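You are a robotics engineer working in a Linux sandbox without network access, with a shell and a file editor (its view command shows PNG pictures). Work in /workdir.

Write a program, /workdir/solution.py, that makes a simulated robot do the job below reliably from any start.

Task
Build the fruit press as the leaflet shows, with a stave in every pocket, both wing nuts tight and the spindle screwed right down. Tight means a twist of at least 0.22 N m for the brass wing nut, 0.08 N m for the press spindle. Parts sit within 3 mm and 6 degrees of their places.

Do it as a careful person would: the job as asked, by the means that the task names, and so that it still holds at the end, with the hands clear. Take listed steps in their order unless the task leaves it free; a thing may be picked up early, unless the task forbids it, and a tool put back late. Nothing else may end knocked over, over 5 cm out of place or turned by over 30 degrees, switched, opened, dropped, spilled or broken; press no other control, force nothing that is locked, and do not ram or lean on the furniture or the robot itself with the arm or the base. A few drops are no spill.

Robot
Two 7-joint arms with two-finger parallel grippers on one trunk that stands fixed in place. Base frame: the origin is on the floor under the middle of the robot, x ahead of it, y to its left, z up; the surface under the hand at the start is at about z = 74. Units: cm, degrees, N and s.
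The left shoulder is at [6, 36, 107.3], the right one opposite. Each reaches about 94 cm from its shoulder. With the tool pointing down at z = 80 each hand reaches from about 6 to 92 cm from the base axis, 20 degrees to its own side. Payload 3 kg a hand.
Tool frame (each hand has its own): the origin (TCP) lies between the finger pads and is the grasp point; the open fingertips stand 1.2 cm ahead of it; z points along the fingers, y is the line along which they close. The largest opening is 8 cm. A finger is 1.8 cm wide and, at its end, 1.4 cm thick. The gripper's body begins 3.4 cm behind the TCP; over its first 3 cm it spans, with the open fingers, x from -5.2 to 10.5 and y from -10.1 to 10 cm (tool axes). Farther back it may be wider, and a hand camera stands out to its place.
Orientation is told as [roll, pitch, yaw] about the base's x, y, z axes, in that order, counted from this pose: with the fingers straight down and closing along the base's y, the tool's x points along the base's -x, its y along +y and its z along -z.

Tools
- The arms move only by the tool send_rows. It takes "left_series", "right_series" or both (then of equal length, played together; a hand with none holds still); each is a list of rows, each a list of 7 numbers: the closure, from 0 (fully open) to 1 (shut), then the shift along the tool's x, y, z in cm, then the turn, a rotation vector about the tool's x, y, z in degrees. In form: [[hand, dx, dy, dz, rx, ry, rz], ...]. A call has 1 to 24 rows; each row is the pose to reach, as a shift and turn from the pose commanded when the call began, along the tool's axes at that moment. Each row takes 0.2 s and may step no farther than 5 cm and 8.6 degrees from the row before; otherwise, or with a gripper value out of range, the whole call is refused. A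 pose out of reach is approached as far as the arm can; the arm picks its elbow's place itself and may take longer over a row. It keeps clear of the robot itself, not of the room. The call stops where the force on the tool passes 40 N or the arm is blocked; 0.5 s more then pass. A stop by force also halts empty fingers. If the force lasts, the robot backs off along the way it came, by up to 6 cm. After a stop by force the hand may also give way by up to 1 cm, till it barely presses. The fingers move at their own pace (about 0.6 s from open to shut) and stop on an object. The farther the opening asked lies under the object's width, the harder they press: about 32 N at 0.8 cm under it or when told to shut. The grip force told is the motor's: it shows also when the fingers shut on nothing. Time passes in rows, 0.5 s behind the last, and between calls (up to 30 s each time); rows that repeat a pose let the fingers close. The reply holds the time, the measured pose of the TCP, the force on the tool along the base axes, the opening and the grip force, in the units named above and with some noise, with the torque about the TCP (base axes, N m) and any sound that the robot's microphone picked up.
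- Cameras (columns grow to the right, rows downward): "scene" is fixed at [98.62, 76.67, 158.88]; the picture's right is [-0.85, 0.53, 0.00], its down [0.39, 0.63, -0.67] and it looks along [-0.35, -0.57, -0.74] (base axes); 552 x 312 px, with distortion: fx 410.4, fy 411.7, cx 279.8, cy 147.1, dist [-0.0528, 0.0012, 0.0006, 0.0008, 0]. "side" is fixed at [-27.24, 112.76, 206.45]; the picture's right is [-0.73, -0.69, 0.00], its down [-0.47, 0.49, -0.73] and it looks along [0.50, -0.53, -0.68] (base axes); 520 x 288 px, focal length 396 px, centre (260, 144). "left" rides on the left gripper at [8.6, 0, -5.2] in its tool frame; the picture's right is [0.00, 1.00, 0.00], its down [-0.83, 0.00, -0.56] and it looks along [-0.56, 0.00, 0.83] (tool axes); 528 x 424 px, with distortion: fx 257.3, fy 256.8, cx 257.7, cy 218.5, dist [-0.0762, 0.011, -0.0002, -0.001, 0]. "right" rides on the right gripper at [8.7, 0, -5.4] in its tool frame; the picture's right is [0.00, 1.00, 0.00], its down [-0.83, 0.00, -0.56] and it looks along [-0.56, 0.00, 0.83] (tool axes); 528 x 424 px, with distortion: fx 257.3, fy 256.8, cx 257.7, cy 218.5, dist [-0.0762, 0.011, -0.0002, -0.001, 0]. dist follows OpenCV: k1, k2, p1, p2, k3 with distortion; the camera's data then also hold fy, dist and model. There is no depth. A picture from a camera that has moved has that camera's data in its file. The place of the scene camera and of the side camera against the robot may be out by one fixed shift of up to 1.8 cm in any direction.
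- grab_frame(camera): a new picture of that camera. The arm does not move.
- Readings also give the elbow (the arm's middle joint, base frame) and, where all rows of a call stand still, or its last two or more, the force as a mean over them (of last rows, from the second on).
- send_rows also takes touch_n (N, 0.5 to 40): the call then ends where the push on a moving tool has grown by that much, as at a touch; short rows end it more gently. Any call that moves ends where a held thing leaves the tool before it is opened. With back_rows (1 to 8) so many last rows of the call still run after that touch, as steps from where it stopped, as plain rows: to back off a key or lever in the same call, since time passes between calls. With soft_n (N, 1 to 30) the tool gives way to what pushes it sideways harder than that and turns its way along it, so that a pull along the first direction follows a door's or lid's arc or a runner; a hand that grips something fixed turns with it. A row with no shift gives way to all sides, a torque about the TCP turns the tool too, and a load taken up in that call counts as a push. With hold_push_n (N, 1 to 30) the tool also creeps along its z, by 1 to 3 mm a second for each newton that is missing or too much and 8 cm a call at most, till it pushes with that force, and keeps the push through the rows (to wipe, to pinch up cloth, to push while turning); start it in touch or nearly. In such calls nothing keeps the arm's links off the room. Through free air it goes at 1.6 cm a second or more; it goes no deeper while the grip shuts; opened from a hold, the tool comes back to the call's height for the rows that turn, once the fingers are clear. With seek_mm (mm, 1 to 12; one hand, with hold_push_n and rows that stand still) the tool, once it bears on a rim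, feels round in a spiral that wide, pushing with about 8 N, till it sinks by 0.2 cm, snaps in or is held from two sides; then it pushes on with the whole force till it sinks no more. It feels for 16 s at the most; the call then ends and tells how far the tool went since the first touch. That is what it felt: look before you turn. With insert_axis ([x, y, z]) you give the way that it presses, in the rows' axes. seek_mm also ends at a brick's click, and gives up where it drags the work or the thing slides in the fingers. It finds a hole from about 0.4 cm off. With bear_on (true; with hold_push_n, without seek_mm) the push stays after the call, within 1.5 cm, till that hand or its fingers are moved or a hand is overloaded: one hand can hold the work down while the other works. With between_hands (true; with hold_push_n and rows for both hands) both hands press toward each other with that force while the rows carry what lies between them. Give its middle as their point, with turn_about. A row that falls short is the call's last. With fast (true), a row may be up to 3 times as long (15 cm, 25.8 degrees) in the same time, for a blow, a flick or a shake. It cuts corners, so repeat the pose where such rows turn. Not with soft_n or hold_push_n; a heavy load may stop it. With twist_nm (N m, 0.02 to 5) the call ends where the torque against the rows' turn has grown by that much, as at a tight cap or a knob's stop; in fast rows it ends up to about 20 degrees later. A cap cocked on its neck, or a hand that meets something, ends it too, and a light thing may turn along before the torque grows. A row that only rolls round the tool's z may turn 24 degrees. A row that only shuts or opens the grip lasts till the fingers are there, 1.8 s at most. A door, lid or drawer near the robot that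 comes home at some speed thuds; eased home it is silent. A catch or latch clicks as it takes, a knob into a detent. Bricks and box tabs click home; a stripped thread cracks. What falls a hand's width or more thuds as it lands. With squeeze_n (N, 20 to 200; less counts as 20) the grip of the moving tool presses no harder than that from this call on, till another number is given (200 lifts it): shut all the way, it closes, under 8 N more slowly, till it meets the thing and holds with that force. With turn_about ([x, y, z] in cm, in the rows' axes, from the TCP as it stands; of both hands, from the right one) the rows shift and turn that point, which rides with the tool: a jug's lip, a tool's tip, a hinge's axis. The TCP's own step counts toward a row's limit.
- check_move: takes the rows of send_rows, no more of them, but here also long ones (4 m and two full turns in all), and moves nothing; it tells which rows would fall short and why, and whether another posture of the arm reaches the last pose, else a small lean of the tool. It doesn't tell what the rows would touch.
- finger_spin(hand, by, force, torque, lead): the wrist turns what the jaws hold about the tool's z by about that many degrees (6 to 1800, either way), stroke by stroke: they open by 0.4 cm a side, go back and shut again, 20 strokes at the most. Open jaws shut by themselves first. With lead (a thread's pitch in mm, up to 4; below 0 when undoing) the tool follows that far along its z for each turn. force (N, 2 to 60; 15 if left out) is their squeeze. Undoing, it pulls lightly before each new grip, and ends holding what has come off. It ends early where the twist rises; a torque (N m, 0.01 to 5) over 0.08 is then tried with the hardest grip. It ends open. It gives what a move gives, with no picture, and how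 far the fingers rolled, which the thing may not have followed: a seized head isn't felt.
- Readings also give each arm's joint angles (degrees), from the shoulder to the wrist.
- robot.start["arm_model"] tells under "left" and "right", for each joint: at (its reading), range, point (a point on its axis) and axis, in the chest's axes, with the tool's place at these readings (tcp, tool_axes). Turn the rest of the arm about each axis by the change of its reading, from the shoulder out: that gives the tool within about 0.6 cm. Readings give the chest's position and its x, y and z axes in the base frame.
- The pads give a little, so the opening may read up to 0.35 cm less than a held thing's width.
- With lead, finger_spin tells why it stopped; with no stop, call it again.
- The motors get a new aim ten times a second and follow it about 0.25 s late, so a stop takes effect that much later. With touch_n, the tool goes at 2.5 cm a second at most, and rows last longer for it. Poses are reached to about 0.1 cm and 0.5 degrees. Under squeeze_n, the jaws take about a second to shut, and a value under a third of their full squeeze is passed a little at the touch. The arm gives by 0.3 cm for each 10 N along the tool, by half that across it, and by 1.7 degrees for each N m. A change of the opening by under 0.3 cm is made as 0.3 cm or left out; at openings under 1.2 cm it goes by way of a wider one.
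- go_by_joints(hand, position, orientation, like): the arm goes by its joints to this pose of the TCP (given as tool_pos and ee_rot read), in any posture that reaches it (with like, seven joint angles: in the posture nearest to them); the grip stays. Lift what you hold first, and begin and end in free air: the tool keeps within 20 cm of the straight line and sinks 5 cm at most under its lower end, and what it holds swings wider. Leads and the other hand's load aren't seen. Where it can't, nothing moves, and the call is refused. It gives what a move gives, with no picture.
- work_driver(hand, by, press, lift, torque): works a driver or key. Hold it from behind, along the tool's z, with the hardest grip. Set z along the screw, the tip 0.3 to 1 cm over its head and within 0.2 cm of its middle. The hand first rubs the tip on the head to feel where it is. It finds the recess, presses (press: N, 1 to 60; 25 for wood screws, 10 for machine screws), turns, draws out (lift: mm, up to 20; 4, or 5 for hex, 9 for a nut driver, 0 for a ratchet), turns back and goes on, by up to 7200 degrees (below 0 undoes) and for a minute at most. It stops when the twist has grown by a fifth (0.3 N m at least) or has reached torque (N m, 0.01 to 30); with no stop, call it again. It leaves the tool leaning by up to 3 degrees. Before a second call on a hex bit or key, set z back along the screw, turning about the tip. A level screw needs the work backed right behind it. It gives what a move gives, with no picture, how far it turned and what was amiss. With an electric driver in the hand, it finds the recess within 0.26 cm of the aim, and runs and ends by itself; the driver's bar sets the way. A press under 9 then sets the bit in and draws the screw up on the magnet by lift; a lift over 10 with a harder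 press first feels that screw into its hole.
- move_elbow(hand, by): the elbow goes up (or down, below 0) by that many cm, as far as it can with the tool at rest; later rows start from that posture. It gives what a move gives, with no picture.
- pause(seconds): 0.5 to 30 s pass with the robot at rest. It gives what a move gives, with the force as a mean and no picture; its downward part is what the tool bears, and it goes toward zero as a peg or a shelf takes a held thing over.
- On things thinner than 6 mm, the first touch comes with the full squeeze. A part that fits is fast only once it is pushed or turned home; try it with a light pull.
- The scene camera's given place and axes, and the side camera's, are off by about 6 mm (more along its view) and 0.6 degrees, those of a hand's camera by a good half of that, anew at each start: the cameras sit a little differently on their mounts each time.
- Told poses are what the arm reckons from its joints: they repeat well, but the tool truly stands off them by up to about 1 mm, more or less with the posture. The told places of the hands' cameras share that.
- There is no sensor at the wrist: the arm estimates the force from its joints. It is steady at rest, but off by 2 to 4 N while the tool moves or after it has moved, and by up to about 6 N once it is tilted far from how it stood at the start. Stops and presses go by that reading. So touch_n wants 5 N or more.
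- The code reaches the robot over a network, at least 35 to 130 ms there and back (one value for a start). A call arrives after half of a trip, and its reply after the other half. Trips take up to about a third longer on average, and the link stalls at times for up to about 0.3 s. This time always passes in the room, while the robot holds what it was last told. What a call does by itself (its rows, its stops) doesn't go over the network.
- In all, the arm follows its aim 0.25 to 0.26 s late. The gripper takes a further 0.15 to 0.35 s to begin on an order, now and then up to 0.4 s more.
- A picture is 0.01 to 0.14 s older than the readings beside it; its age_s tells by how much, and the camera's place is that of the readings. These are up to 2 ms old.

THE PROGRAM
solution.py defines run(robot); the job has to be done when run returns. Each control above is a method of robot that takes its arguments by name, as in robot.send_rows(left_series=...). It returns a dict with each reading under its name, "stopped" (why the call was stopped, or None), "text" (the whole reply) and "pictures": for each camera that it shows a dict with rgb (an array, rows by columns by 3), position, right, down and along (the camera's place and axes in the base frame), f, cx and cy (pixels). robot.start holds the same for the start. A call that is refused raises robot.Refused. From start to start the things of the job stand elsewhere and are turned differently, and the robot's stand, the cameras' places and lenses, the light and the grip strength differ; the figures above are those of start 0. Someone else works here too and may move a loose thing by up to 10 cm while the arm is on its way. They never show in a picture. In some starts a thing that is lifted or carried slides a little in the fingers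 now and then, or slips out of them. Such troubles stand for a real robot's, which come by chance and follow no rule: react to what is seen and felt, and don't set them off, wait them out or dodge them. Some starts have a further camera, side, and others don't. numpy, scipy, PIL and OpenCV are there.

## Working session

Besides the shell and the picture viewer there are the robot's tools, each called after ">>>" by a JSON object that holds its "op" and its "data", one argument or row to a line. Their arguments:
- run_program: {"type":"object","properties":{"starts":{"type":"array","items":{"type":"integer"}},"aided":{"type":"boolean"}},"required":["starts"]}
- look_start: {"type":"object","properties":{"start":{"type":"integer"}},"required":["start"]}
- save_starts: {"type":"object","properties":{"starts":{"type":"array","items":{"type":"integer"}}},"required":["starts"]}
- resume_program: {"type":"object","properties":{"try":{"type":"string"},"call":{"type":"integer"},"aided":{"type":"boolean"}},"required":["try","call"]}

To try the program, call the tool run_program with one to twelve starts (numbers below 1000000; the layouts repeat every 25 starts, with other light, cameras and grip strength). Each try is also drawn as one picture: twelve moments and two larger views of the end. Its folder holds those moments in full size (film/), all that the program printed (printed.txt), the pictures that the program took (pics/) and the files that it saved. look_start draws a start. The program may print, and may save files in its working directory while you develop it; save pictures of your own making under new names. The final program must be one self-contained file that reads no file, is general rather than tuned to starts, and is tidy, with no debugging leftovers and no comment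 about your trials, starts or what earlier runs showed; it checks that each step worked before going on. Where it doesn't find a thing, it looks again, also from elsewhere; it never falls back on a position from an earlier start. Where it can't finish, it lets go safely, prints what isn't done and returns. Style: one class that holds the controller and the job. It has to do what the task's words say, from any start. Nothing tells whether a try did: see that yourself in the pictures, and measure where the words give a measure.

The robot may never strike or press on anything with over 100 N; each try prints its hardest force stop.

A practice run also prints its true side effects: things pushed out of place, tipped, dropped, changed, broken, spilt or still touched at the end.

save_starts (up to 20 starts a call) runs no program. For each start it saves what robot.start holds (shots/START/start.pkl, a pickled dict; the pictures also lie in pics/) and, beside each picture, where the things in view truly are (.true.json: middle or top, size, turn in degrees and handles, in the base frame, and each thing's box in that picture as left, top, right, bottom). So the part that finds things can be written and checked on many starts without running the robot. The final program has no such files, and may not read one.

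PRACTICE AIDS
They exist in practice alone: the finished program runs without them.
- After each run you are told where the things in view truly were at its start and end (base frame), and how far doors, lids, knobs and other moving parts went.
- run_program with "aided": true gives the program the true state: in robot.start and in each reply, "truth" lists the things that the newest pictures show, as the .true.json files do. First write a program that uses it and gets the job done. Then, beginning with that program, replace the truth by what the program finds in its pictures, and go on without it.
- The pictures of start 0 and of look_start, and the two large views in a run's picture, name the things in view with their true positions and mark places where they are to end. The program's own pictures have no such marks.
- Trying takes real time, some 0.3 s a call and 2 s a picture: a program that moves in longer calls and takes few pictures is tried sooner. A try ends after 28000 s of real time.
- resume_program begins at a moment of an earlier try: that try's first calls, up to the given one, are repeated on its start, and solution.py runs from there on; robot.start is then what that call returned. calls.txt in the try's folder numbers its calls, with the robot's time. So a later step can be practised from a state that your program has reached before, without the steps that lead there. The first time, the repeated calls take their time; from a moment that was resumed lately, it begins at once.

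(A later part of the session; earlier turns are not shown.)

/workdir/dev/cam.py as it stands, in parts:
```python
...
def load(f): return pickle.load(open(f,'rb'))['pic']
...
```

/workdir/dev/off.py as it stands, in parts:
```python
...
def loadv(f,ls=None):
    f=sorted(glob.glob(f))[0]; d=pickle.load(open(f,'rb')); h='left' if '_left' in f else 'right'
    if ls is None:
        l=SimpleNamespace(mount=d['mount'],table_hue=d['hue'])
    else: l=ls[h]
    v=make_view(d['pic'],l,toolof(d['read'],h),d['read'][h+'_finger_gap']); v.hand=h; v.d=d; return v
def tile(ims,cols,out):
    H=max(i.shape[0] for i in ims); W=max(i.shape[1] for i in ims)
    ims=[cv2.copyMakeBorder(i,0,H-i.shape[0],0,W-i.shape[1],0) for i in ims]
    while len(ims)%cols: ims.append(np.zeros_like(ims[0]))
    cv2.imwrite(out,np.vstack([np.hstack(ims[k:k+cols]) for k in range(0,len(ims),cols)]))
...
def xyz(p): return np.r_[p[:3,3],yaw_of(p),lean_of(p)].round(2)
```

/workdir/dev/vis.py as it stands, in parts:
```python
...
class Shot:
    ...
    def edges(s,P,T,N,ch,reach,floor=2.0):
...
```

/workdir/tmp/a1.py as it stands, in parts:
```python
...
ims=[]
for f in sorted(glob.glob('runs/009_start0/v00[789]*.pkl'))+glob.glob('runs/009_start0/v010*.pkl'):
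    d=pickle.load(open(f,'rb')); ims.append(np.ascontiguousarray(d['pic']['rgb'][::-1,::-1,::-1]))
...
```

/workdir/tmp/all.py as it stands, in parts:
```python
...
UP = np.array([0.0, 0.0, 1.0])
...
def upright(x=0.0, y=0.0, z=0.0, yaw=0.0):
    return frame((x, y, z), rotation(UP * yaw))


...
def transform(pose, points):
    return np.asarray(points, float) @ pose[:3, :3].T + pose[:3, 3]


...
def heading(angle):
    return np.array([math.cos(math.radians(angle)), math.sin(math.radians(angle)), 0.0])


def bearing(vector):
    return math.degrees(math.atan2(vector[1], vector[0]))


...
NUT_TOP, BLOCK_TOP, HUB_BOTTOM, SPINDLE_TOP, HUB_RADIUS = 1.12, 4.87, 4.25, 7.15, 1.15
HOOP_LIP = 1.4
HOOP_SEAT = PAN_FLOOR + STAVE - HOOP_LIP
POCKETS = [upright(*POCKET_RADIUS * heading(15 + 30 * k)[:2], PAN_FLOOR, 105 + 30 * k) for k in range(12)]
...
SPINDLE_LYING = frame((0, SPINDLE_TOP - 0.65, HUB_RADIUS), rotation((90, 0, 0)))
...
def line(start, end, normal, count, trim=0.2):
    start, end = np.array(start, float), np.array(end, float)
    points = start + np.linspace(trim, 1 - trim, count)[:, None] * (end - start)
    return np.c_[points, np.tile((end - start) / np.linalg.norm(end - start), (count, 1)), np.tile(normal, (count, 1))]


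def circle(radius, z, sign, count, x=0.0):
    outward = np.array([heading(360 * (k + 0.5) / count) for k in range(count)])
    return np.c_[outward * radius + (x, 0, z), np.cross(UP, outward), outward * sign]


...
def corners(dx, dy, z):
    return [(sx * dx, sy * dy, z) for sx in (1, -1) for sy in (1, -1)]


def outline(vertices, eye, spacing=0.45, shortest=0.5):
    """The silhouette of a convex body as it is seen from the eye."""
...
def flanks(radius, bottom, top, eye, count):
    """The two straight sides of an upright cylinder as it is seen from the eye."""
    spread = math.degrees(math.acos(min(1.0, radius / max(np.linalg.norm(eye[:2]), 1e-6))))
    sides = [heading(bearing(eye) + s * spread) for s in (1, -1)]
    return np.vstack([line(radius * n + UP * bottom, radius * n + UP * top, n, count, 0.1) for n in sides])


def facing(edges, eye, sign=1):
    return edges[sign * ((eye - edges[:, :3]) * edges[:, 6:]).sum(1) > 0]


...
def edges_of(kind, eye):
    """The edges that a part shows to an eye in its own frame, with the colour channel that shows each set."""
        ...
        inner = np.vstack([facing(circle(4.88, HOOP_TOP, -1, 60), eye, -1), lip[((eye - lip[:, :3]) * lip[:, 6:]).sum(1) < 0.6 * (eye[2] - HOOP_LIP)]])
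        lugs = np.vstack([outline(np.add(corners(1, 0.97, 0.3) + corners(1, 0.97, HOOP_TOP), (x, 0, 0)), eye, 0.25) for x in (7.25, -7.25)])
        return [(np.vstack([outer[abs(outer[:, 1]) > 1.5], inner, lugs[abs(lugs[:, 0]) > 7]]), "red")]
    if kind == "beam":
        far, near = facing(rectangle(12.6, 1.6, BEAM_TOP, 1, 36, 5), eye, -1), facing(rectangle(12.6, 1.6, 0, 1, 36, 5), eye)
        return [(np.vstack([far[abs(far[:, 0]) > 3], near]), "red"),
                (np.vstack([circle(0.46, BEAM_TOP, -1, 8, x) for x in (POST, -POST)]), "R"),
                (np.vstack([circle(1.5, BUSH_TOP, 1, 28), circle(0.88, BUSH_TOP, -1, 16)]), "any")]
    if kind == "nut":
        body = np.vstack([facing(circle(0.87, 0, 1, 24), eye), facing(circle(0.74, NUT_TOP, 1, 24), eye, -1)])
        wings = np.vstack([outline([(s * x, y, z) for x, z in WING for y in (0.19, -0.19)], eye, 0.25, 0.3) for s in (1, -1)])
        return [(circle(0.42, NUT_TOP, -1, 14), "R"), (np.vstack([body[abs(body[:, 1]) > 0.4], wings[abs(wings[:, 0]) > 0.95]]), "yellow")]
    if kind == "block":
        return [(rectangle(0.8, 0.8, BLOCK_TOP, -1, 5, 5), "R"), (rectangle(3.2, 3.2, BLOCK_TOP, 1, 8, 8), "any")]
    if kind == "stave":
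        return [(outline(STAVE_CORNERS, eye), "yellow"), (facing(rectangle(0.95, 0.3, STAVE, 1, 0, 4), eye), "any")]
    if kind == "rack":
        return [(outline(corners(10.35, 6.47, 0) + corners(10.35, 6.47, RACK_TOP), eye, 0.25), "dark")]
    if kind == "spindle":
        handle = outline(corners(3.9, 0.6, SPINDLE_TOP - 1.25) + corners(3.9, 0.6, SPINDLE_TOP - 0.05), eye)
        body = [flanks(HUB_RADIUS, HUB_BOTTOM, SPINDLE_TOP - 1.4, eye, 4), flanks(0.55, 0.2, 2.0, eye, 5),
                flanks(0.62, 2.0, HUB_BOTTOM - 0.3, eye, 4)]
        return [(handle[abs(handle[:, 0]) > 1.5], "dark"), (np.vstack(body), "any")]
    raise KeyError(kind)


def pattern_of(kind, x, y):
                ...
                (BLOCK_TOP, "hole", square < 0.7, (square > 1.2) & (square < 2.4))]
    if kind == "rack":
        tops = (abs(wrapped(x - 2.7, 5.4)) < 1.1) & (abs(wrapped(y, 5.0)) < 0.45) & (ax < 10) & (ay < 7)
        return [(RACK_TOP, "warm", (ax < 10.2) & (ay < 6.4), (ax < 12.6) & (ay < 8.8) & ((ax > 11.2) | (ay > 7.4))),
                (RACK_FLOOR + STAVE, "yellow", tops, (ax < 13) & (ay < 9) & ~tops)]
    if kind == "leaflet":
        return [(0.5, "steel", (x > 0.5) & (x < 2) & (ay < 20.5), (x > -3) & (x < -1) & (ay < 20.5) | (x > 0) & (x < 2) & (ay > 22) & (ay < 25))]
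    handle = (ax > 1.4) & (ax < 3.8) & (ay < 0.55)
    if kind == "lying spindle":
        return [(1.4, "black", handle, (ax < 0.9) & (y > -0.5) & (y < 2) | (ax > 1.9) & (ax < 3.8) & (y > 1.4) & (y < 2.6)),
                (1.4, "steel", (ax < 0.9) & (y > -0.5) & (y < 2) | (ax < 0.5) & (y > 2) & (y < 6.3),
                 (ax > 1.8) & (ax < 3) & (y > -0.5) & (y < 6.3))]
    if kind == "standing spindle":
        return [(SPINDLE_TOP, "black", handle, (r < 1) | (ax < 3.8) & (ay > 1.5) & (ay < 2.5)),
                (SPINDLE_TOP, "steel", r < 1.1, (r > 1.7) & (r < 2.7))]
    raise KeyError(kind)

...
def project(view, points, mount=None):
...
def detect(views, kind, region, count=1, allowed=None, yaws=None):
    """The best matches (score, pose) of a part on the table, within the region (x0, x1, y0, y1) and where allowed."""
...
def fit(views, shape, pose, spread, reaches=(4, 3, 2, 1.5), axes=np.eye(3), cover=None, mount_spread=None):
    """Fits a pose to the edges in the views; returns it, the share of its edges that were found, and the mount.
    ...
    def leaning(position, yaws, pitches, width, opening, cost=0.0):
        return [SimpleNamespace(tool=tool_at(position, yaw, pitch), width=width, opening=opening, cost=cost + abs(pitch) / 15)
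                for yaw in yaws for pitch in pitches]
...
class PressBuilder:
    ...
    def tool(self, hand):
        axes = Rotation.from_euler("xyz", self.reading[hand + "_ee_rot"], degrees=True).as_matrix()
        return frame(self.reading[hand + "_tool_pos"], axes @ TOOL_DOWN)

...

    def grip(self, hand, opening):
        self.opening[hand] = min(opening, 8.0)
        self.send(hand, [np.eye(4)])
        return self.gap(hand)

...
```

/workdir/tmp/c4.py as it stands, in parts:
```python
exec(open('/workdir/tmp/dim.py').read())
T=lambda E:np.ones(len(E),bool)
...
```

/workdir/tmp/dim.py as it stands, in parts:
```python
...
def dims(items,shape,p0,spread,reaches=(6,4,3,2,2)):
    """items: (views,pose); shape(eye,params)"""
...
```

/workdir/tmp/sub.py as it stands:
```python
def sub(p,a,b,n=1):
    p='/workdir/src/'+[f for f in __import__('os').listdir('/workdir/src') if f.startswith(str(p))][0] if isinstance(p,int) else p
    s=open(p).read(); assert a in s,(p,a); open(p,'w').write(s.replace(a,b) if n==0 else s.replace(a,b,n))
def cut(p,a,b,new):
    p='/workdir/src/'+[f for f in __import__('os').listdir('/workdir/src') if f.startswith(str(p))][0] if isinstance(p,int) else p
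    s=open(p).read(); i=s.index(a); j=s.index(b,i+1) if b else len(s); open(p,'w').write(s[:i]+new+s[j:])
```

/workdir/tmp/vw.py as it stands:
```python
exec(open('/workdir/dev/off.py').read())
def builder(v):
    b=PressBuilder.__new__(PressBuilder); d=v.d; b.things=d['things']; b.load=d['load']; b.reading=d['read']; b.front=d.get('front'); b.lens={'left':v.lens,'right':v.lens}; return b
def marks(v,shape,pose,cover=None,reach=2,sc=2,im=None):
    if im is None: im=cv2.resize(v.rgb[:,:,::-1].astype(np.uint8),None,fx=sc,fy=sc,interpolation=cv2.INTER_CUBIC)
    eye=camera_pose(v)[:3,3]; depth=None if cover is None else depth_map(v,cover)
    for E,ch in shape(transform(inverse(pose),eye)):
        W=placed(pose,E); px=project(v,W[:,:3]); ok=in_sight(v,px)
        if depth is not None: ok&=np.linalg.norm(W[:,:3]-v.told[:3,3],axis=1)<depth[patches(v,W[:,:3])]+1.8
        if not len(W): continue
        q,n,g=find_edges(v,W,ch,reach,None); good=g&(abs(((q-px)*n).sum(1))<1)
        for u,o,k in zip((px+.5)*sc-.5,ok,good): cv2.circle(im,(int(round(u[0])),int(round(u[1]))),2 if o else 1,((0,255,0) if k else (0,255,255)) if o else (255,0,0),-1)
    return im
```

View /workdir/tmp/a.png

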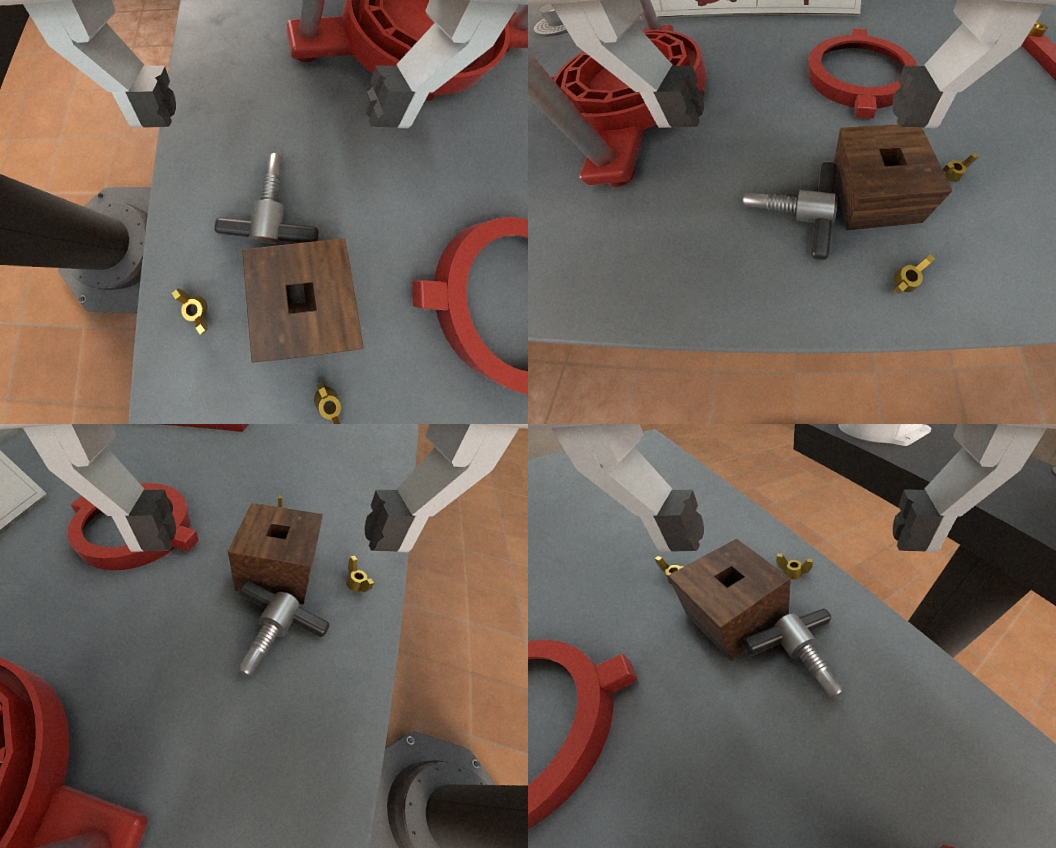

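View /workdir/tmp/b.png

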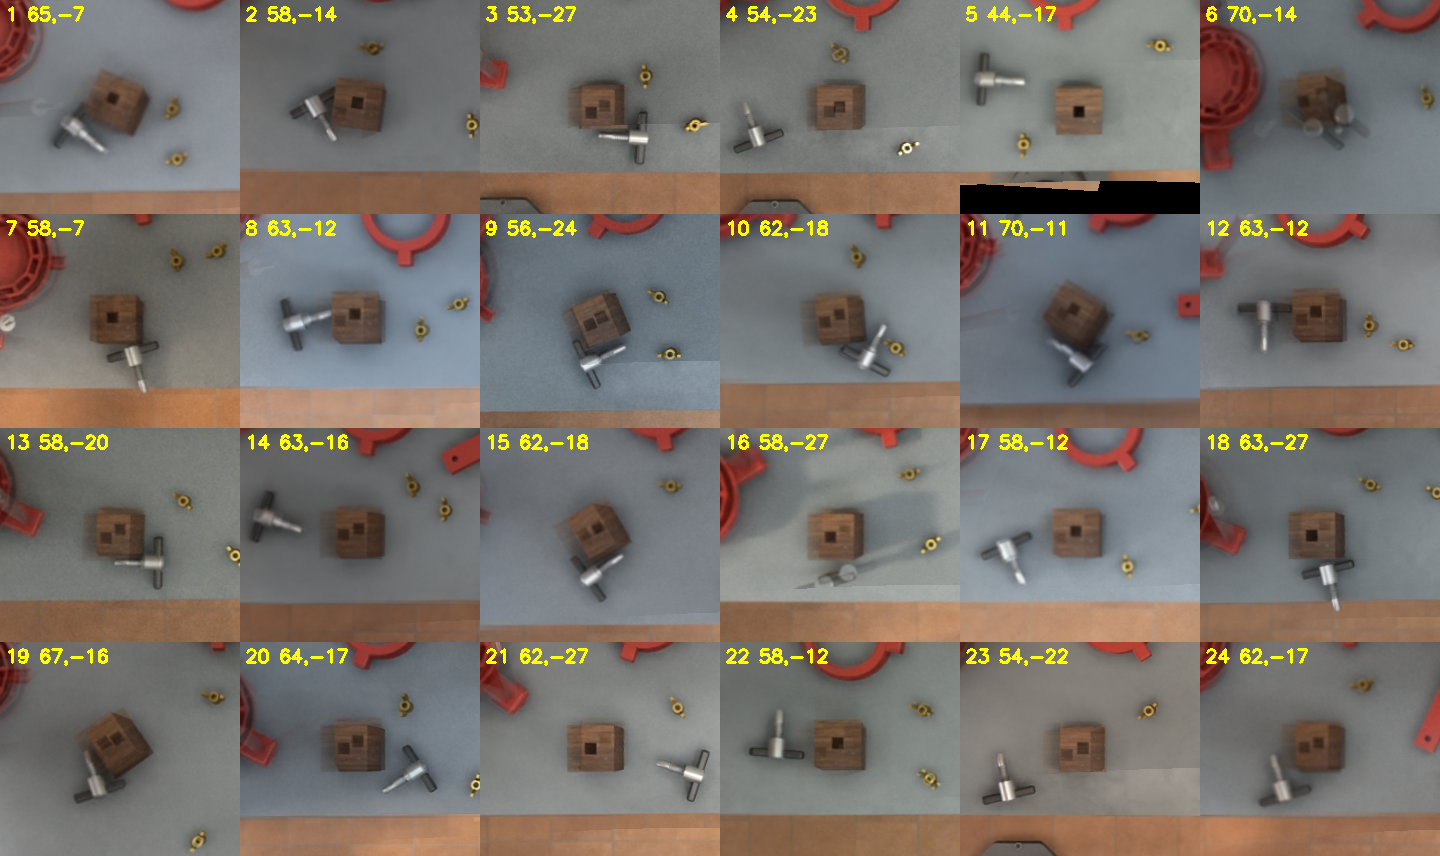

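```bash
cd /workdir; for r in 018 019 021; do echo == $r; sed -n '/^def run/,$p' runs/${r}_start0/solution.py | head -30 | cut -c1-260; cut -c1-200 runs/${r}_start0/printed.txt | head -50; done
```

```text
== 018
def run(robot):
    b=_load(robot,'/workdir/runs/017_start0/state_beam.pkl'); _C[0]=370
    b.things['first nut'].pose=upright(57.2,-18.3,74,-246); b.things['second nut'].pose=upright(47.6,-11.9,74,-231)
    P=lambda:b.things['pan'].pose
    seat=inverse(P())@b.fetch('first nut',[P()@upright(-POST,0,POST_SHOULDER+BEAM_TOP,y) for y in range(0,360,30)]); h=b.load.hand
    tool=P()@seat@inverse(b.load.hold); seat=seat@upright(yaw=135-wrist_of(h,tool)[1])
    b.present(seat,5.0); _save(b,'nutheld')
    tool=P()@seat@inverse(b.load.hold); b.travel(h,raised(tool,2.5)); b.look(h); b.settle(h,raised(tool,1.2),1.45); b.lower(h,tool,6,0.15); b.look(h); _save(b,'nuton')
    for k in range(3): twist(b,h,90,15,hold_push_n=5,twist_nm=0.2)
    b.look(h); b.load=None
    for k in range(13):
        b.grip(h,4.4); twist(b,h,-180,23)
        if k%3==0: b.look(h)
        b.grip(h,0); print('  gripped',_st(b,h)); _save(b,f's{k}')
        twist(b,h,180,15,hold_push_n=4,twist_nm=0.2)
        if b.reading['stopped']: break
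    b.grip(h,4.4); b.look(h); print('end')
     v1 fit share 0.89 moved [0.05 0.07 0.  ] [ 0.    0.   -0.16] 
    lower left 0.01 err [0.05 0.03] [-0.03  0.31  0.16] c375 t525.9 r [  57.3   -18.2    75.46 -246.      0.32] F[1.2, -0.9, 1.3] M[0.04, 0.25, 0.15] gap 3.25
  took first nut cost 2.2 at [  57.25  -18.23   74.   -246.16    0.  ] c378 t529.1 r [  57.29  -18.26   77.92 -246.      0.4 ] F[0.8, -0.9, -1.9] M[0.09, 0.13, -0.05] gap 1.59
     v2 fit share 0.67 moved [0.01 0.04 0.04] [ 0.18 -0.54  0.04] 
     v2 fit share 0.67 moved [0.01 0.04 0.04] [ 0.18 -0.54  0.04] 
    hold [ 0.07 -0.01  1.39] [0.01 0.59 0.12]
     v2 fit share 0.91 moved [-0.02 -0.07  0.  ] [0.   0.   0.13] 
    pan True [ 57.93   8.01  74.   -17.38   0.  ]
== STATE nutheld after call 382
    lower left 0.84 err [0.03 0.03] [0.   0.01 0.08] c387 t540.7 r [  47.44   11.28   90.83 -131.1     0.6 ] F[0.2, -0.7, 0.2] M[0.09, 0.02, 0.28] gap 1.59 stop
== STATE nuton after call 389
   twist 90 roll 45 c390 t543.2 r [  47.43   11.44   90.78 -221.6     0.45] F[-0.8, 1.3, 6.4] M[0.21, 0.17, 0.1] gap 1.58 
   twist 90 roll -45 c391 t545.0 r [47.59 11.45 90.78 48.5   0.28] F[3.0, 5.1, 5.7] M[-0.09, 0.13, 0.23] gap 1.58 
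   twist 90 roll -135 c392 t546.7 r [ 47.58  11.29  90.75 -41.6    0.22] F[0.8, -0.9, 4.4] M[0.04, 0.05, 0.09] gap 1.58 
   twist -180 roll 46 c396 t551.2 r [  47.43   11.23   90.44 -220.7     0.54] F[0.0, 2.6, 1.3] M[-0.17, 0.19, 0.01] gap 4.38 
  gripped c399 t553.3 r [  47.49   11.26   90.44 -221.2     0.54] F[3.17, 2.75, -0.3] M[-0.12, 0.49, 0.14] gap 1.65
== STATE s0 after call 399
   twist 180 roll -135 c400 t556.3 r [ 47.42  11.32  90.36 -41.6    0.32] F[-1.0, 0.5, 2.8] M[0.12, 0.29, 0.26] gap 1.64 
   twist -180 roll 45 c402 t559.5 r [  47.47   11.26   90.3  -221.1     0.51] F[1.2, -1.1, -0.3] M[0.1, 0.31, 0.05] gap 4.44 
  gripped c403 t561.2 r [  47.47   11.28   90.27 -221.2     0.51] F[1.17, -0.01, 1.22] M[0.0, 0.32, 0.16] gap 1.65
== STATE s1 after call 403
   twist 180 roll -135 c404 t564.5 r [ 47.4   11.32  90.2  -41.6    0.4 ] F[0.4, 0.2, 3.1] M[0.0, 0.21, 0.13] gap 1.64 
   twist -180 roll 45 c406 t567.6 r [  47.46   11.21   90.08 -220.8     0.45] F[0.5, -1.2, 1.1] M[0.09, 0.04, -0.02] gap 4.44 
  gripped c407 t569.5 r [  47.44   11.24   90.07 -221.3     0.45] F[-0.98, 0.84, 1.36] M[-0.04, -0.13, 0.23] gap 1.65
== STATE s2 after call 407
   twist 180 roll -135 c408 t572.4 r [ 47.39  11.28  90.   -41.7    0.41] F[-1.2, 0.9, 6.0] M[-0.08, 0.16, 0.12] gap 1.65 
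   twist -180 roll 45 c410 t576.2 r [  47.52   11.26   89.85 -221.4     0.51] F[0.8, -0.6, 0.7] M[0.05, 0.24, -0.05] gap 4.44 
  gripped c413 t578.2 r [  47.44   11.26   89.85 -221.3     0.61] F[1.71, -1.81, -0.66] M[0.22, 0.34, 0.04] gap 1.66
== STATE s3 after call 413
      !! 414 send_rows ['stopped in row 3 (right hand): the torque grew by the amount asked; the commanded pose is now the measured one']
   twist 180 roll 25 c414 t579.3 r [  47.43   11.25   89.85 -241.7     0.5 ] F[0.3, 2.8, -0.1] M[-0.18, 0.19, 0.11] gap 1.65 stopped in row 3 (right hand): the torque grew by the amount asked; the com
end
== 019
def run(robot):
    b=_load(robot,'/workdir/runs/018_start0/state_s2.pkl'); _C[0]=407; h='right'; b.aim[h]=b.tool(h)
    for k in range(13):
        twist(b,h,180,15,twist_nm=0.15)
        if b.reading['stopped']: break
        b.grip(h,4.4); twist(b,h,-180,23)
        if k%2==0: b.look(h)
        b.grip(h,0); _save(b,f's{k}')
    b.look(h); _save(b,'seated')
    for k in range(22):
        twist(b,h,4,2)
        if k%7==6: b.look(h)
    b.grip(h,4.4); b.look(h); print(_st(b,h))
   twist 180 roll -136 c408 t572.4 r [ 47.4   11.29  90.03 -41.8    0.36] F[-2.5, 2.5, 2.3] M[-0.1, 0.18, 0.1] gap 1.65 
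   twist -180 roll 46 c410 t575.7 r [  47.49   11.28   90.07 -220.7     0.5 ] F[-2.1, -1.3, 0.8] M[0.05, -0.05, 0.17] gap 4.44 
== STATE s0 after call 413
   twist 180 roll -135 c414 t581.1 r [ 47.42  11.27  90.02 -41.3    0.42] F[0.9, -0.9, 1.0] M[-0.04, 0.33, 0.0] gap 1.64 
   twist -180 roll 45 c416 t584.4 r [  47.41   11.33   90.12 -220.8     0.4 ] F[2.2, 0.4, 0.4] M[-0.08, 0.37, 0.07] gap 4.44 
== STATE s1 after call 417
      !! 418 send_rows ['stopped in row 12 (right hand): the torque grew by the amount asked; the commanded pose is now the measured one']
   twist 180 roll -132 c418 t590.0 r [ 47.43  11.26  90.01 -38.6    0.3 ] F[0.6, -0.3, 1.4] M[-0.06, 0.12, 0.17] gap 1.63 STOP
== STATE seated after call 420
   twist 4 roll -136 c421 t591.7 r [ 47.43  11.26  90.01 -42.6    0.4 ] F[0.5, -0.5, 0.7] M[0.01, 0.29, 0.22] gap 1.63 
   twist 4 roll -140 c422 t592.7 r [ 47.43  11.26  90.01 -46.4    0.3 ] F[0.0, -2.5, 1.1] M[0.25, 0.28, 0.0] gap 1.63 
   twist 4 roll -144 c423 t593.6 r [ 47.43  11.26  90.01 -50.5    0.3 ] F[0.6, -1.0, 0.9] M[0.16, 0.17, 0.03] gap 1.63 
   twist 4 roll -148 c424 t594.5 r [ 47.43  11.26  90.01 -54.3    0.2 ] F[0.8, 0.2, -0.2] M[-0.03, 0.16, 0.02] gap 1.63 
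   twist 4 roll -152 c425 t595.5 r [ 47.43  11.26  90.01 -58.3    0.2 ] F[0.0, -0.6, 0.4] M[0.11, 0.12, 0.07] gap 1.63 
   twist 4 roll -156 c426 t596.4 r [ 47.43  11.26  90.01 -62.4    0.32] F[-0.6, 0.0, -0.1] M[0.15, 0.01, 0.23] gap 1.63 
   twist 4 roll -160 c427 t597.4 r [ 47.43  11.26  90.   -66.1    0.22] F[-0.3, 0.9, 0.2] M[0.02, 0.25, 0.2] gap 1.63 
   twist 4 roll -164 c430 t599.1 r [ 47.42  11.26  90.01 -70.6    0.22] F[0.7, 1.2, 1.0] M[-0.18, 0.24, 0.11] gap 1.62 
   twist 4 roll -168 c431 t600.0 r [ 47.43  11.26  90.01 -74.3    0.32] F[1.1, -2.1, 1.2] M[0.2, 0.37, 0.07] gap 1.62 
   twist 4 roll -172 c432 t601.0 r [ 47.43  11.25  90.   -78.4    0.32] F[-1.4, -0.9, -0.4] M[0.14, 0.05, -0.04] gap 1.62 
   twist 4 roll -176 c433 t601.9 r [ 47.42  11.25  90.   -82.4    0.28] F[1.0, -2.2, -0.9] M[0.08, 0.13, 0.19] gap 1.61 
   twist 4 roll -180 c434 t602.9 r [ 47.43  11.24  90.   -86.2    0.32] F[0.2, -1.9, 0.4] M[0.08, 0.13, 0.04] gap 1.59 
   twist 4 roll 176 c435 t603.8 r [ 47.42  11.23  90.   -90.4    0.3 ] F[0.7, -0.3, 3.2] M[0.04, 0.27, 0.18] gap 1.57 
   twist 4 roll 172 c436 t604.9 r [ 47.42  11.22  90.   -94.6    0.22] F[0.0, 0.1, 0.1] M[-0.02, 0.2, 0.27] gap 1.56 
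   twist 4 roll 168 c439 t606.6 r [ 47.41  11.22  90.   -98.5    0.14] F[0.4, -2.7, 0.4] M[0.11, 0.31, 0.17] gap 1.56 
   twist 4 roll 166 c440 t607.5 r [  47.41   11.22   90.   -100.1     0.22] F[-0.3, -2.1, 0.0] M[0.24, 0.19, 0.16] gap 1.55 
      !! 441 send_rows ['right hand out of reach, approached as far as the arm can: row 2 (row 2: the arm would meet the other arm; short by 0.0 cm and 4.0 degrees)']
   twist 4 roll 166 c441 t608.5 r [  47.41   11.22   90.   -100.1     0.1 ] F[-0.8, -1.9, -0.2] M[0.24, 0.08, 0.16] gap 1.55 
      !! 442 send_rows ['right hand out of reach, approached as far as the arm can: row 2 (row 2: the arm would meet the other arm; short by 0.0 cm and 4.0 degrees)']
   twist 4 roll 166 c442 t609.4 r [  47.41   11.22   90.   -100.1     0.14] F[-0.6, -1.7, -0.2] M[0.23, 0.14, 0.15] gap 1.55 
      !! 443 send_rows ['right hand out of reach, approached as far as the arm can: row 2 (row 2: the arm would meet the other arm; short by 0.0 cm and 4.0 degrees)']
   twist 4 roll 166 c443 t610.4 r [  47.41   11.22   90.   -100.1     0.28] F[-0.6, -1.6, -0.2] M[0.21, 0.18, 0.16] gap 1.55 
      !! 444 send_rows ['right hand out of reach, approached as far as the arm can: row 2 (row 2: the arm would meet the other arm; short by 0.0 cm and 4.0 degrees)']
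   twist 4 roll 166 c444 t611.3 r [  47.41   11.22   90.   -100.1     0.28] F[-0.5, -1.5, -0.1] M[0.19, 0.2, 0.16] gap 1.55 
      !! 445 send_rows ['right hand out of reach, approached as far as the arm can: row 2 (row 2: the arm would meet the other arm; short by 0.0 cm and 4.0 degrees)']
   twist 4 roll 166 c445 t612.2 r [  47.41   11.22   90.   -100.1     0.28] F[-0.6, -1.6, -0.3] M[0.2, 0.17, 0.16] gap 1.55 
      !! 448 send_rows ['right hand out of reach, approached as far as the arm can: row 2 (row 2: the arm would meet the other arm; short by 0.0 cm and 4.0 degrees)']
   twist 4 roll 166 c448 t614.0 r [  47.41   11.22   90.   -100.1     0.22] F[-0.6, -1.6, -0.2] M[0.2, 0.15, 0.15] gap 1.55 
c451 t615.9 r [  47.41   11.22   90.   -100.1     0.28] F[-0.21, -1.9, -0.27] M[0.19, 0.16, 0.14] gap 4.35
== 021
def run(robot):
    b=_load(robot,'/workdir/runs/019_start0/state_seated.pkl'); _C[0]=420; h='right'; b.aim[h]=b.tool(h)
    def height(vs):
        p0=upright(*b.tool(h)[:2,3],88.7,yaw_of(b.tool(h))+8); p,sh,_=_fit(vs,lambda e:edges_of('nut',e),p0,(.1,.1,.4,0,0,10),(12,9,7,5,3,2)); print('  NUT',_x(p),'%.2f'%sh,'lag %.0f'%wrapped(yaw_of(p)-yaw_of(b.tool(h)),180))
    for k in range(10):
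        b.grip(h,4.4); v=b.look(h); twist(b,h,-180,23); height([v,b.look(h)]); b.grip(h,0); _save(b,f's{k}')
        twist(b,h,180,10,twist_nm=0.33)
        if b.reading['stopped']: break
    for k in range(8):
        m0=b.reading[h+'_torque'][2]; g=b.gap(h)
        b.reading=b.robot.pause(seconds=0.5); m1=b.reading[h+'_torque'][2]; b.grip(h,4.4); m2=b.reading[h+'_torque'][2]
        print(f'gap {g} M {m0} {m1} open {m2} d {m1-m2:.2f}'); height([b.look(h)])
        b.grip(h,0); print('   closed',b.gap(h),b.reading[h+'_torque'][2]); twist(b,h,6,2)
    b.grip(h,4.4); print('end')
   twist -180 roll 48 c424 t594.9 r [  47.45   11.26   90.01 -218.2     0.32] F[-0.9, 0.1, -0.1] M[0.02, 0.08, 0.2] gap 4.43 
  NUT [  47.38   11.26   88.97 -208.86    0.  ] 0.65 lag 10
== STATE s0 after call 427
   twist 180 roll -132 c428 t601.7 r [ 47.44  11.26  89.95 -38.5    0.45] F[0.1, -1.4, 0.0] M[0.09, -0.02, 0.04] gap 1.57 
   twist -180 roll 48 c432 t605.8 r [  47.43   11.31   90.03 -218.2     0.22] F[0.3, 1.4, 0.9] M[-0.17, 0.29, 0.19] gap 4.37 
  NUT [  47.34   11.26   88.91 -199.59    0.  ] 0.70 lag 19
== STATE s1 after call 435
   twist 180 roll -132 c436 t612.0 r [ 47.39  11.29  89.97 -38.7    0.1 ] F[-1.2, 1.7, 2.0] M[-0.15, 0.03, -0.02] gap 1.55 
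   twist -180 roll 48 c440 t616.0 r [  47.49   11.3    90.02 -218.1     0.3 ] F[-0.1, 0.0, -0.3] M[-0.07, 0.07, 0.02] gap 4.46 
  NUT [  47.37   11.23   88.86 -197.5     0.  ] 0.76 lag 21
== STATE s2 after call 443
   twist 180 roll -132 c444 t625.6 r [ 47.41  11.28  89.94 -38.7    0.45] F[1.2, 0.4, 0.4] M[0.09, 0.04, 0.09] gap 1.55 
   twist -180 roll 48 c448 t630.5 r [  47.41   11.31   90.08 -217.9     0.3 ] F[-0.1, -0.4, 0.5] M[0.0, 0.04, 0.05] gap 4.46 
  NUT [  47.38   11.25   88.79 -196.85    0.  ] 0.77 lag 22
== STATE s3 after call 451
   twist 180 roll -132 c452 t638.2 r [ 47.42  11.27  89.99 -38.4    0.2 ] F[0.1, -1.3, 0.7] M[-0.17, 0.18, 0.19] gap 1.53 
   twist -180 roll 48 c456 t642.4 r [  47.47   11.24   89.98 -218.3     0.32] F[0.7, 0.8, -1.1] M[0.04, 0.23, 0.12] gap 4.43 
  NUT [  47.38   11.24   88.74 -196.03    0.  ] 0.78 lag 23
== STATE s4 after call 459
   twist 180 roll -132 c460 t650.0 r [ 47.4   11.29  89.9  -38.5    0.14] F[2.0, 0.3, -3.0] M[0.08, 0.47, 0.08] gap 1.54 
   twist -180 roll 48 c464 t654.9 r [  47.45   11.28   90.02 -218.1     0.22] F[-0.9, -0.1, 1.3] M[0.01, -0.01, 0.0] gap 4.44 
  NUT [  47.37   11.24   88.64 -195.68    0.  ] 0.73 lag 23
== STATE s5 after call 467
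      !! 468 send_rows ['stopped in row 15 (right hand): the torque grew by the amount asked; the commanded pose is now the measured one']
   twist 180 roll -88 c468 t661.0 r [47.41 11.28 90.02  6.1   0.14] F[-0.5, -1.2, 0.4] M[0.07, 0.25, 0.08] gap 1.52 STOP
gap 1.52 M 0.08 0.1 open 0.05 d 0.05
  NUT [47.33 11.26 88.66 34.39  0.  ] 0.65 lag 28
   closed 1.52 0.11
   twist 6 roll -93 c474 t666.8 r [47.42 11.29 90.04  1.2   0.1 ] F[0.8, -0.2, 0.0] M[0.05, 0.14, 0.56] gap 1.56 
gap 1.56 M 0.56 0.45 open 0.15 d 0.30
  NUT [47.34 11.26 88.67 21.04  0.  ] 0.63 lag 21
   closed 1.57 0.39
   twist 6 roll -98 c480 t672.8 r [47.42 11.29 90.04 -4.7   0.14] F[2.2, 2.0, 2.1] M[-0.14, 0.43, 0.63] gap 1.58 
gap 1.58 M 0.63 0.46 open 0.13 d 0.33
  NUT [47.32 11.31 88.66 16.89  0.  ] 0.58 lag 23
   closed 1.59 0.47
   twist 6 roll -104 c486 t678.5 r [ 47.42  11.29  90.03 -10.6    0.22] F[1.5, 0.1, -0.6] M[-0.02, 0.15, 0.69] gap 1.59 
gap 1.59 M 0.69 0.62 open 0.0 d 0.62
  NUT [47.3  11.28 88.69 11.53  0.  ] 0.55 lag 24
   closed 1.62 0.32
   twist 6 roll -110 c492 t683.8 r [ 47.42  11.29  90.04 -16.4    0.22] F[0.3, -1.6, 2.7] M[-0.14, 0.47, 1.03] gap 1.62 
gap 1.62 M 1.03 0.76 open 0.09 d 0.67
  NUT [47.31 11.29 88.65  7.43  0.  ] 0.58 lag 25
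   closed 1.62 0.69
   twist 6 roll -116 c498 t689.6 r [ 47.42  11.29  90.04 -22.3    0.14] F[-0.2, -1.8, 2.9] M[-0.19, 0.57, 1.13] gap 1.63 
gap 1.63 M 1.13 0.76 open 0.11 d 0.65
  NUT [47.36 11.3  88.62  1.09  0.  ] 0.56 lag 25
   closed 1.64 0.69
   twist 6 roll -122 c504 t694.9 r [ 47.42  11.29  90.04 -27.9    0.  ] F[3.0, -0.4, 0.0] M[0.19, 0.26, 1.01] gap 1.65 
gap 1.65 M 1.01 0.72 open -0.01 d 0.73
```

```bash
cd /workdir; cat > tmp/e.py <<'E'
exec(open('tmp/sub.py').read())
sub(2,'''def facing(edges, eye, sign=1):''','''def unhidden(edges, eye, low, high):
    """Those of the edges that a box does not hide from the eye."""
    shares = (np.array([low, high])[:, None] - eye) / (edges[:, :3] - eye + 1e-9)
    enters, leaves = shares.min(0).max(1), shares.max(0).min(1)
    return edges[(enters > leaves) | (enters > 0.999)]


def facing(edges, eye, sign=1):''')
cut(2,'''    if kind == "spindle":
        handle''','''    raise KeyError''','''    if kind == "spindle":
        handle = outline(corners(3.9, 0.6, SPINDLE_TOP - 1.25) + corners(3.9, 0.6, SPINDLE_TOP - 0.05), eye, 0.3)
        body = [flanks(HUB_RADIUS, HUB_BOTTOM, SPINDLE_TOP - 1.4, eye, 5), flanks(0.55, 0.1, 2.0, eye, 7),
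                flanks(0.62, 2.0, HUB_BOTTOM - 0.3, eye, 4)]
        return [(handle[abs(handle[:, 0]) > 1.5], "dark"),
                (unhidden(np.vstack(body), eye, (-4, -0.7, SPINDLE_TOP - 1.3), (4, 0.7, SPINDLE_TOP)), "any")]
''')
sub(4,'''    if kind == "nut":
        return leaning((0, 0, 1.45), both, (0,), 1.7, 3.2)
''','''    if kind == "nut":
        return leaning((0, 0, NUT_GRIP), both, (0,), 1.7, 3.2)
    if kind == "standing spindle":
        return leaning((0, 0, SPINDLE_GRIP), both, (0,), 2.3, 4.6)
    if kind == "lying spindle":
        return [grasp for yaw in (90, -90) for grasp in leaning(-0.45 * heading(yaw) + 4.25 * UP, (yaw,), (-45,), 2.3, 4.4, -3)]
''')
sub(2,'''HOOP_LIP = 1.4
''','''HOOP_LIP, NUT_GRIP, SPINDLE_GRIP = 1.4, 1.45, 6.2
''')
sub(5,'''    def grip(self, hand, opening):''','''    def roll(self, hand, angle, step=23, **options):
        """Turns the tool about its own axis, clockwise as it looks; tells whether it was stopped."""
        count = math.ceil(abs(angle) / step)
        rows = [[1 - self.opening[hand] / 8, 0, 0, 0, 0, 0, angle * k / count] for k in range(1, count + 1)]
        self.reading = self.robot.send_rows(**{hand + "_series": rows}, **options)
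        self.aim[hand] = self.tool(hand) if self.reading["stopped"] else self.aim[hand] @ upright(yaw=angle)
        return bool(self.reading["stopped"])

    def grip(self, hand, opening):''')
E
python3 tmp/e.py; cat > tmp/a2.py <<'E'
exec(open('tmp/vw.py').read())
exec(open('tmp/dim.py').read())
fs=sorted(glob.glob('runs/009_start0/v00[789]*.pkl'))+glob.glob('runs/009_start0/v010*.pkl')
st=pickle.load(open('runs/017_start0/state_beam.pkl','rb')); ls=st['lens']
vs=[loadv(f,ls) for f in fs]
m=detect(vs,'lying spindle',(45,62,-12,2),2); print([(s,xyz(p)) for s,p in m])
p,sh,_=fit(vs,lambda e:edges_of('spindle',e),m[0][1]@SPINDLE_LYING,(1,1,.2,3,3,8),(12,8,5,3,2,1.5)); print(p,sh)
ims=[]
for v in vs:
    im=marks(v,lambda e:edges_of('spindle',e),p,sc=4); c=(project(v,transform(p,[(0,0,4.5)]))[0]*4).astype(int); ims.append(im[max(0,c[1]-250):c[1]+250,max(0,c[0]-280):c[0]+280])
tile(ims,2,'tmp/a.png')
E
python3 tmp/a2.py
```

```text
[(0.5589308738708496, array([53.  , -5.75, 74.  , -7.5 ,  0.  ])), (0.28943488001823425, array([  53.  ,   -0.75,   74.  , -180.  ,    0.  ]))]
[[ 0.988  0.087 -0.125 53.859]
 [-0.114 -0.118 -0.986  0.339]
 [-0.101  0.989 -0.106 75.146]
 [ 0.     0.     0.     1.   ]] 0.578125
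```

View /workdir/tmp/a.png

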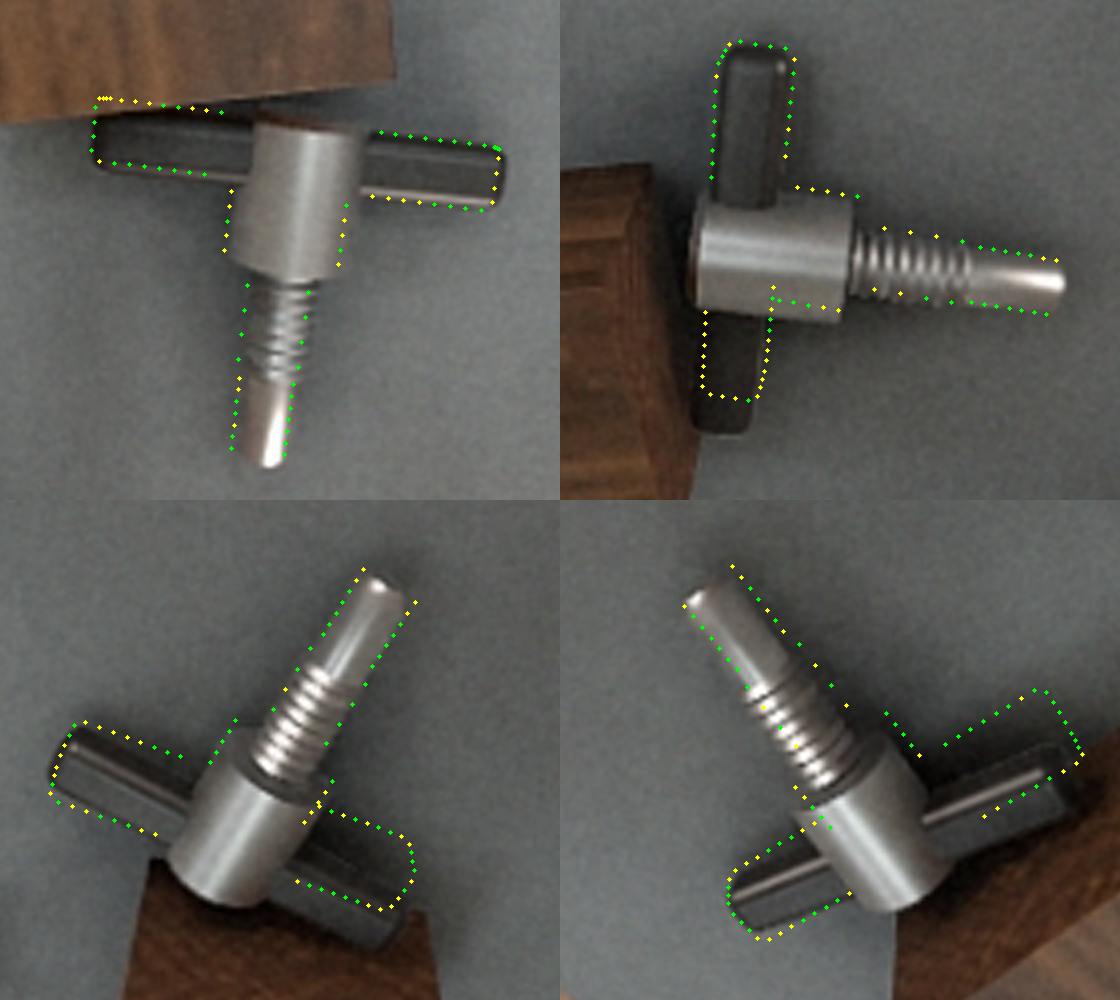

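```bash
cd /workdir; cat > tmp/a2.py <<'E'
exec(open('tmp/vw.py').read())
exec(open('tmp/dim.py').read())
fs=sorted(glob.glob('runs/009_start0/v00[789]*.pkl'))+glob.glob('runs/009_start0/v010*.pkl')
st=pickle.load(open('runs/017_start0/state_beam.pkl','rb')); ls=st['lens']
vs=[loadv(f,ls) for f in fs]
# triangulate by hand-picked tip & draw raw model at several rolls
p0=upright(53,-5.75,74,-7.5)@SPINDLE_LYING
def arc(r,z,s,eye,n=24):
    E=circle(r,z,1,n); k=((eye-E[:,:3])*E[:,6:]).sum(1)>0.3*np.linalg.norm(eye-(0,0,z)); E[:,6:]=(0,0,s); return E[k]
def shape(eye):
    h=[(x,y,6.5+z) for x in (3.9,-3.9) for y,z in ((.4,.6),(-.4,.6),(.4,-.6),(-.4,-.6),(.6,.4),(-.6,.4),(.6,-.4),(-.6,-.4))]
    handle=outline(h,eye,.3)
    return [(handle[abs(handle[:,0])>1.5],'dark'),(np.vstack([arc(1.15,4.25,-1,eye),arc(1.15,7.15,1,eye)]),'grey'),(np.vstack([flanks(1.15,4.25,5.8,eye,5),flanks(.55,.2,2,eye,6)]),'any')]
best=[]
for r in (-8,0,8):
  for dy in (-.3,0,.3):
    q=p0@upright(z=dy,yaw=r); p,sh,_=fit(vs,shape,q,(.5,.02,.5,.3,5,4),(6,4,3,2,1.5),axes=q[:3,:3]); print(r,dy,round(sh,2),transform(p,(0,0,5.7)),p[2,:3],bearing(p[:3,2])); best.append((sh,p))
p=max(best,key=lambda t:t[0])[1]
ims=[]
for v in vs:
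    im=marks(v,shape,p,sc=4); c=(project(v,transform(p,[(0,0,4.5)]))[0]*4).astype(int); ims.append(im[max(0,c[1]-250):c[1]+250,max(0,c[0]-280):c[0]+280])
tile(ims,2,'tmp/a.png')
E
python3 tmp/a2.py
```

```text
-8 -0.3 0.42 [53.12  -4.755 75.171] [-0.133  0.991 -0.   ] -96.41261918941058
-8 0 0.48 [53.139 -5.266 74.825] [-0.121  0.992 -0.041] -97.13186315916657
-8 0.3 0.49 [53.066 -5.362 75.197] [-0.171  0.985  0.01 ] -97.520010872035
0 -0.3 0.47 [53.158 -4.808 75.033] [ 0.046  0.999 -0.013] -96.95861306271782
0 0 0.5 [53.173 -5.264 74.828] [-0.08   0.996 -0.041] -96.69563066306645
0 0.3 0.7 [53.016 -5.332 75.317] [0.178 0.984 0.022] -97.98892974909819
8 -0.3 0.49 [53.151 -4.776 74.922] [ 0.108  0.994 -0.03 ] -97.42127683733621
8 0 0.55 [53.068 -5.337 74.95 ] [-0.014  1.    -0.023] -98.08672213881046
8 0.3 0.69 [53.012 -5.331 75.32 ] [0.183 0.983 0.021] -97.94075460736398
```

View /workdir/tmp/a.png

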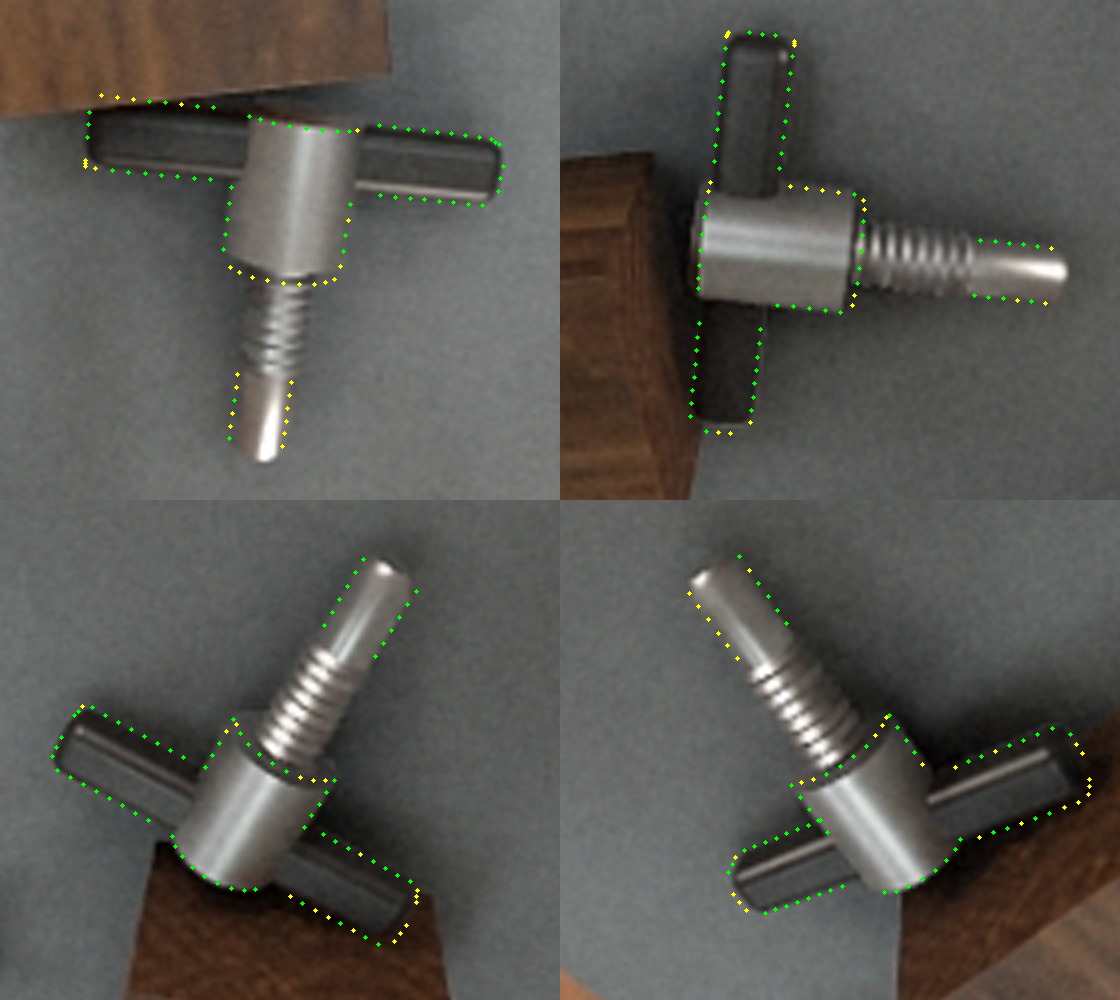

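```bash
cd /workdir; cat >> tmp/a2.py <<'E'
def sh2(eye,q):
    R,zb,zt,L,hs,hz,rt,z0=q
    sh=[]
    k=np.ones(1,bool)
    for s in (1,-1):
        for y,z in ((1,1),(1,-1),(-1,1),(-1,-1)):
            # silhouette edge of a chamfered bar
            for a,b in ((hs,hs-.2),(hs-.2,hs)):
                pt=np.array([0,y*a,hz+z*b]); d=(pt-eye)[1:]; n=np.array([-d[1],d[0]])/np.linalg.norm(d); n*=np.sign(n@(y*a,z*b))
                allp=np.array([(yy*aa,zz*bb) for yy in (1,-1) for zz in (1,-1) for aa,bb in ((hs,hs-.2),(hs-.2,hs))])
                E=line((s*1.6,y*a,hz+z*b),(s*(L-.3),y*a,hz+z*b),(0,*n),8,0.02); sh.append((E,np.full(8,n@(y*a,z*b)>=(allp@n).max()-1e-6)))
    out=[(np.vstack([e for e,_ in sh]),'dark',np.concatenate([k for _,k in sh]))]
    ends=[];keep=[]
    for s in (1,-1):
        y=np.sign(eye[1])*(1 if s*eye[0]<L else -1)
        ends.append(line((s*L,y*(hs-.15),hz-.4),(s*L,y*(hs-.15),hz+.4),(s,0,0),4)); 
    out.append((np.vstack(ends),'dark',np.ones(8,bool)))
    for z,s in ((zb,-1),(zt,1)):
        E=circle(R,z,1,24); k=((eye-E[:,:3])*E[:,6:]).sum(1)>0.3*np.linalg.norm(eye); E[:,6:]=(0,0,s); out.append((E,'grey',k))
    out.append((flanks(R,zb,5.8,eye,6),'any',np.ones(12,bool))); out.append((flanks(rt,.3,2,eye,6),'any',np.ones(12,bool)))
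    E=circle(rt-.1,z0,1,12); k=((eye-E[:,:3])*E[:,6:]).sum(1)>0.5*np.linalg.norm(eye); E[:,6:]=(0,0,-1); out.append((E,'grey',k))
    return out
q,P=dims([(vs,p)],sh2,(1.15,4.25,7.15,3.9,.6,6.5,.55,0),(.5,.5,.5,3,3,3),(3,3,2,2,2)); p=P[0]; print(transform(p,(0,0,5.7)),p[2,:3],bearing(p[:3,2]))
E
python3 tmp/a2.py | tail -9
```

```text
 set 0 n 128 inl 107 med 0.3
 set 1 n 32 inl 30 med 0.35
 set 2 n 37 inl 34 med 0.17
 set 3 n 37 inl 31 med 0.29
 set 4 n 48 inl 45 med 0.3
 set 5 n 48 inl 32 med 0.54
 set 6 n 15 inl 13 med 0.08
params [1.19  4.394 7.096 3.877 0.594 6.425 0.518 0.11 ]
[52.986 -5.399 75.292] [0.162 0.986 0.029] -98.2322960754736
```

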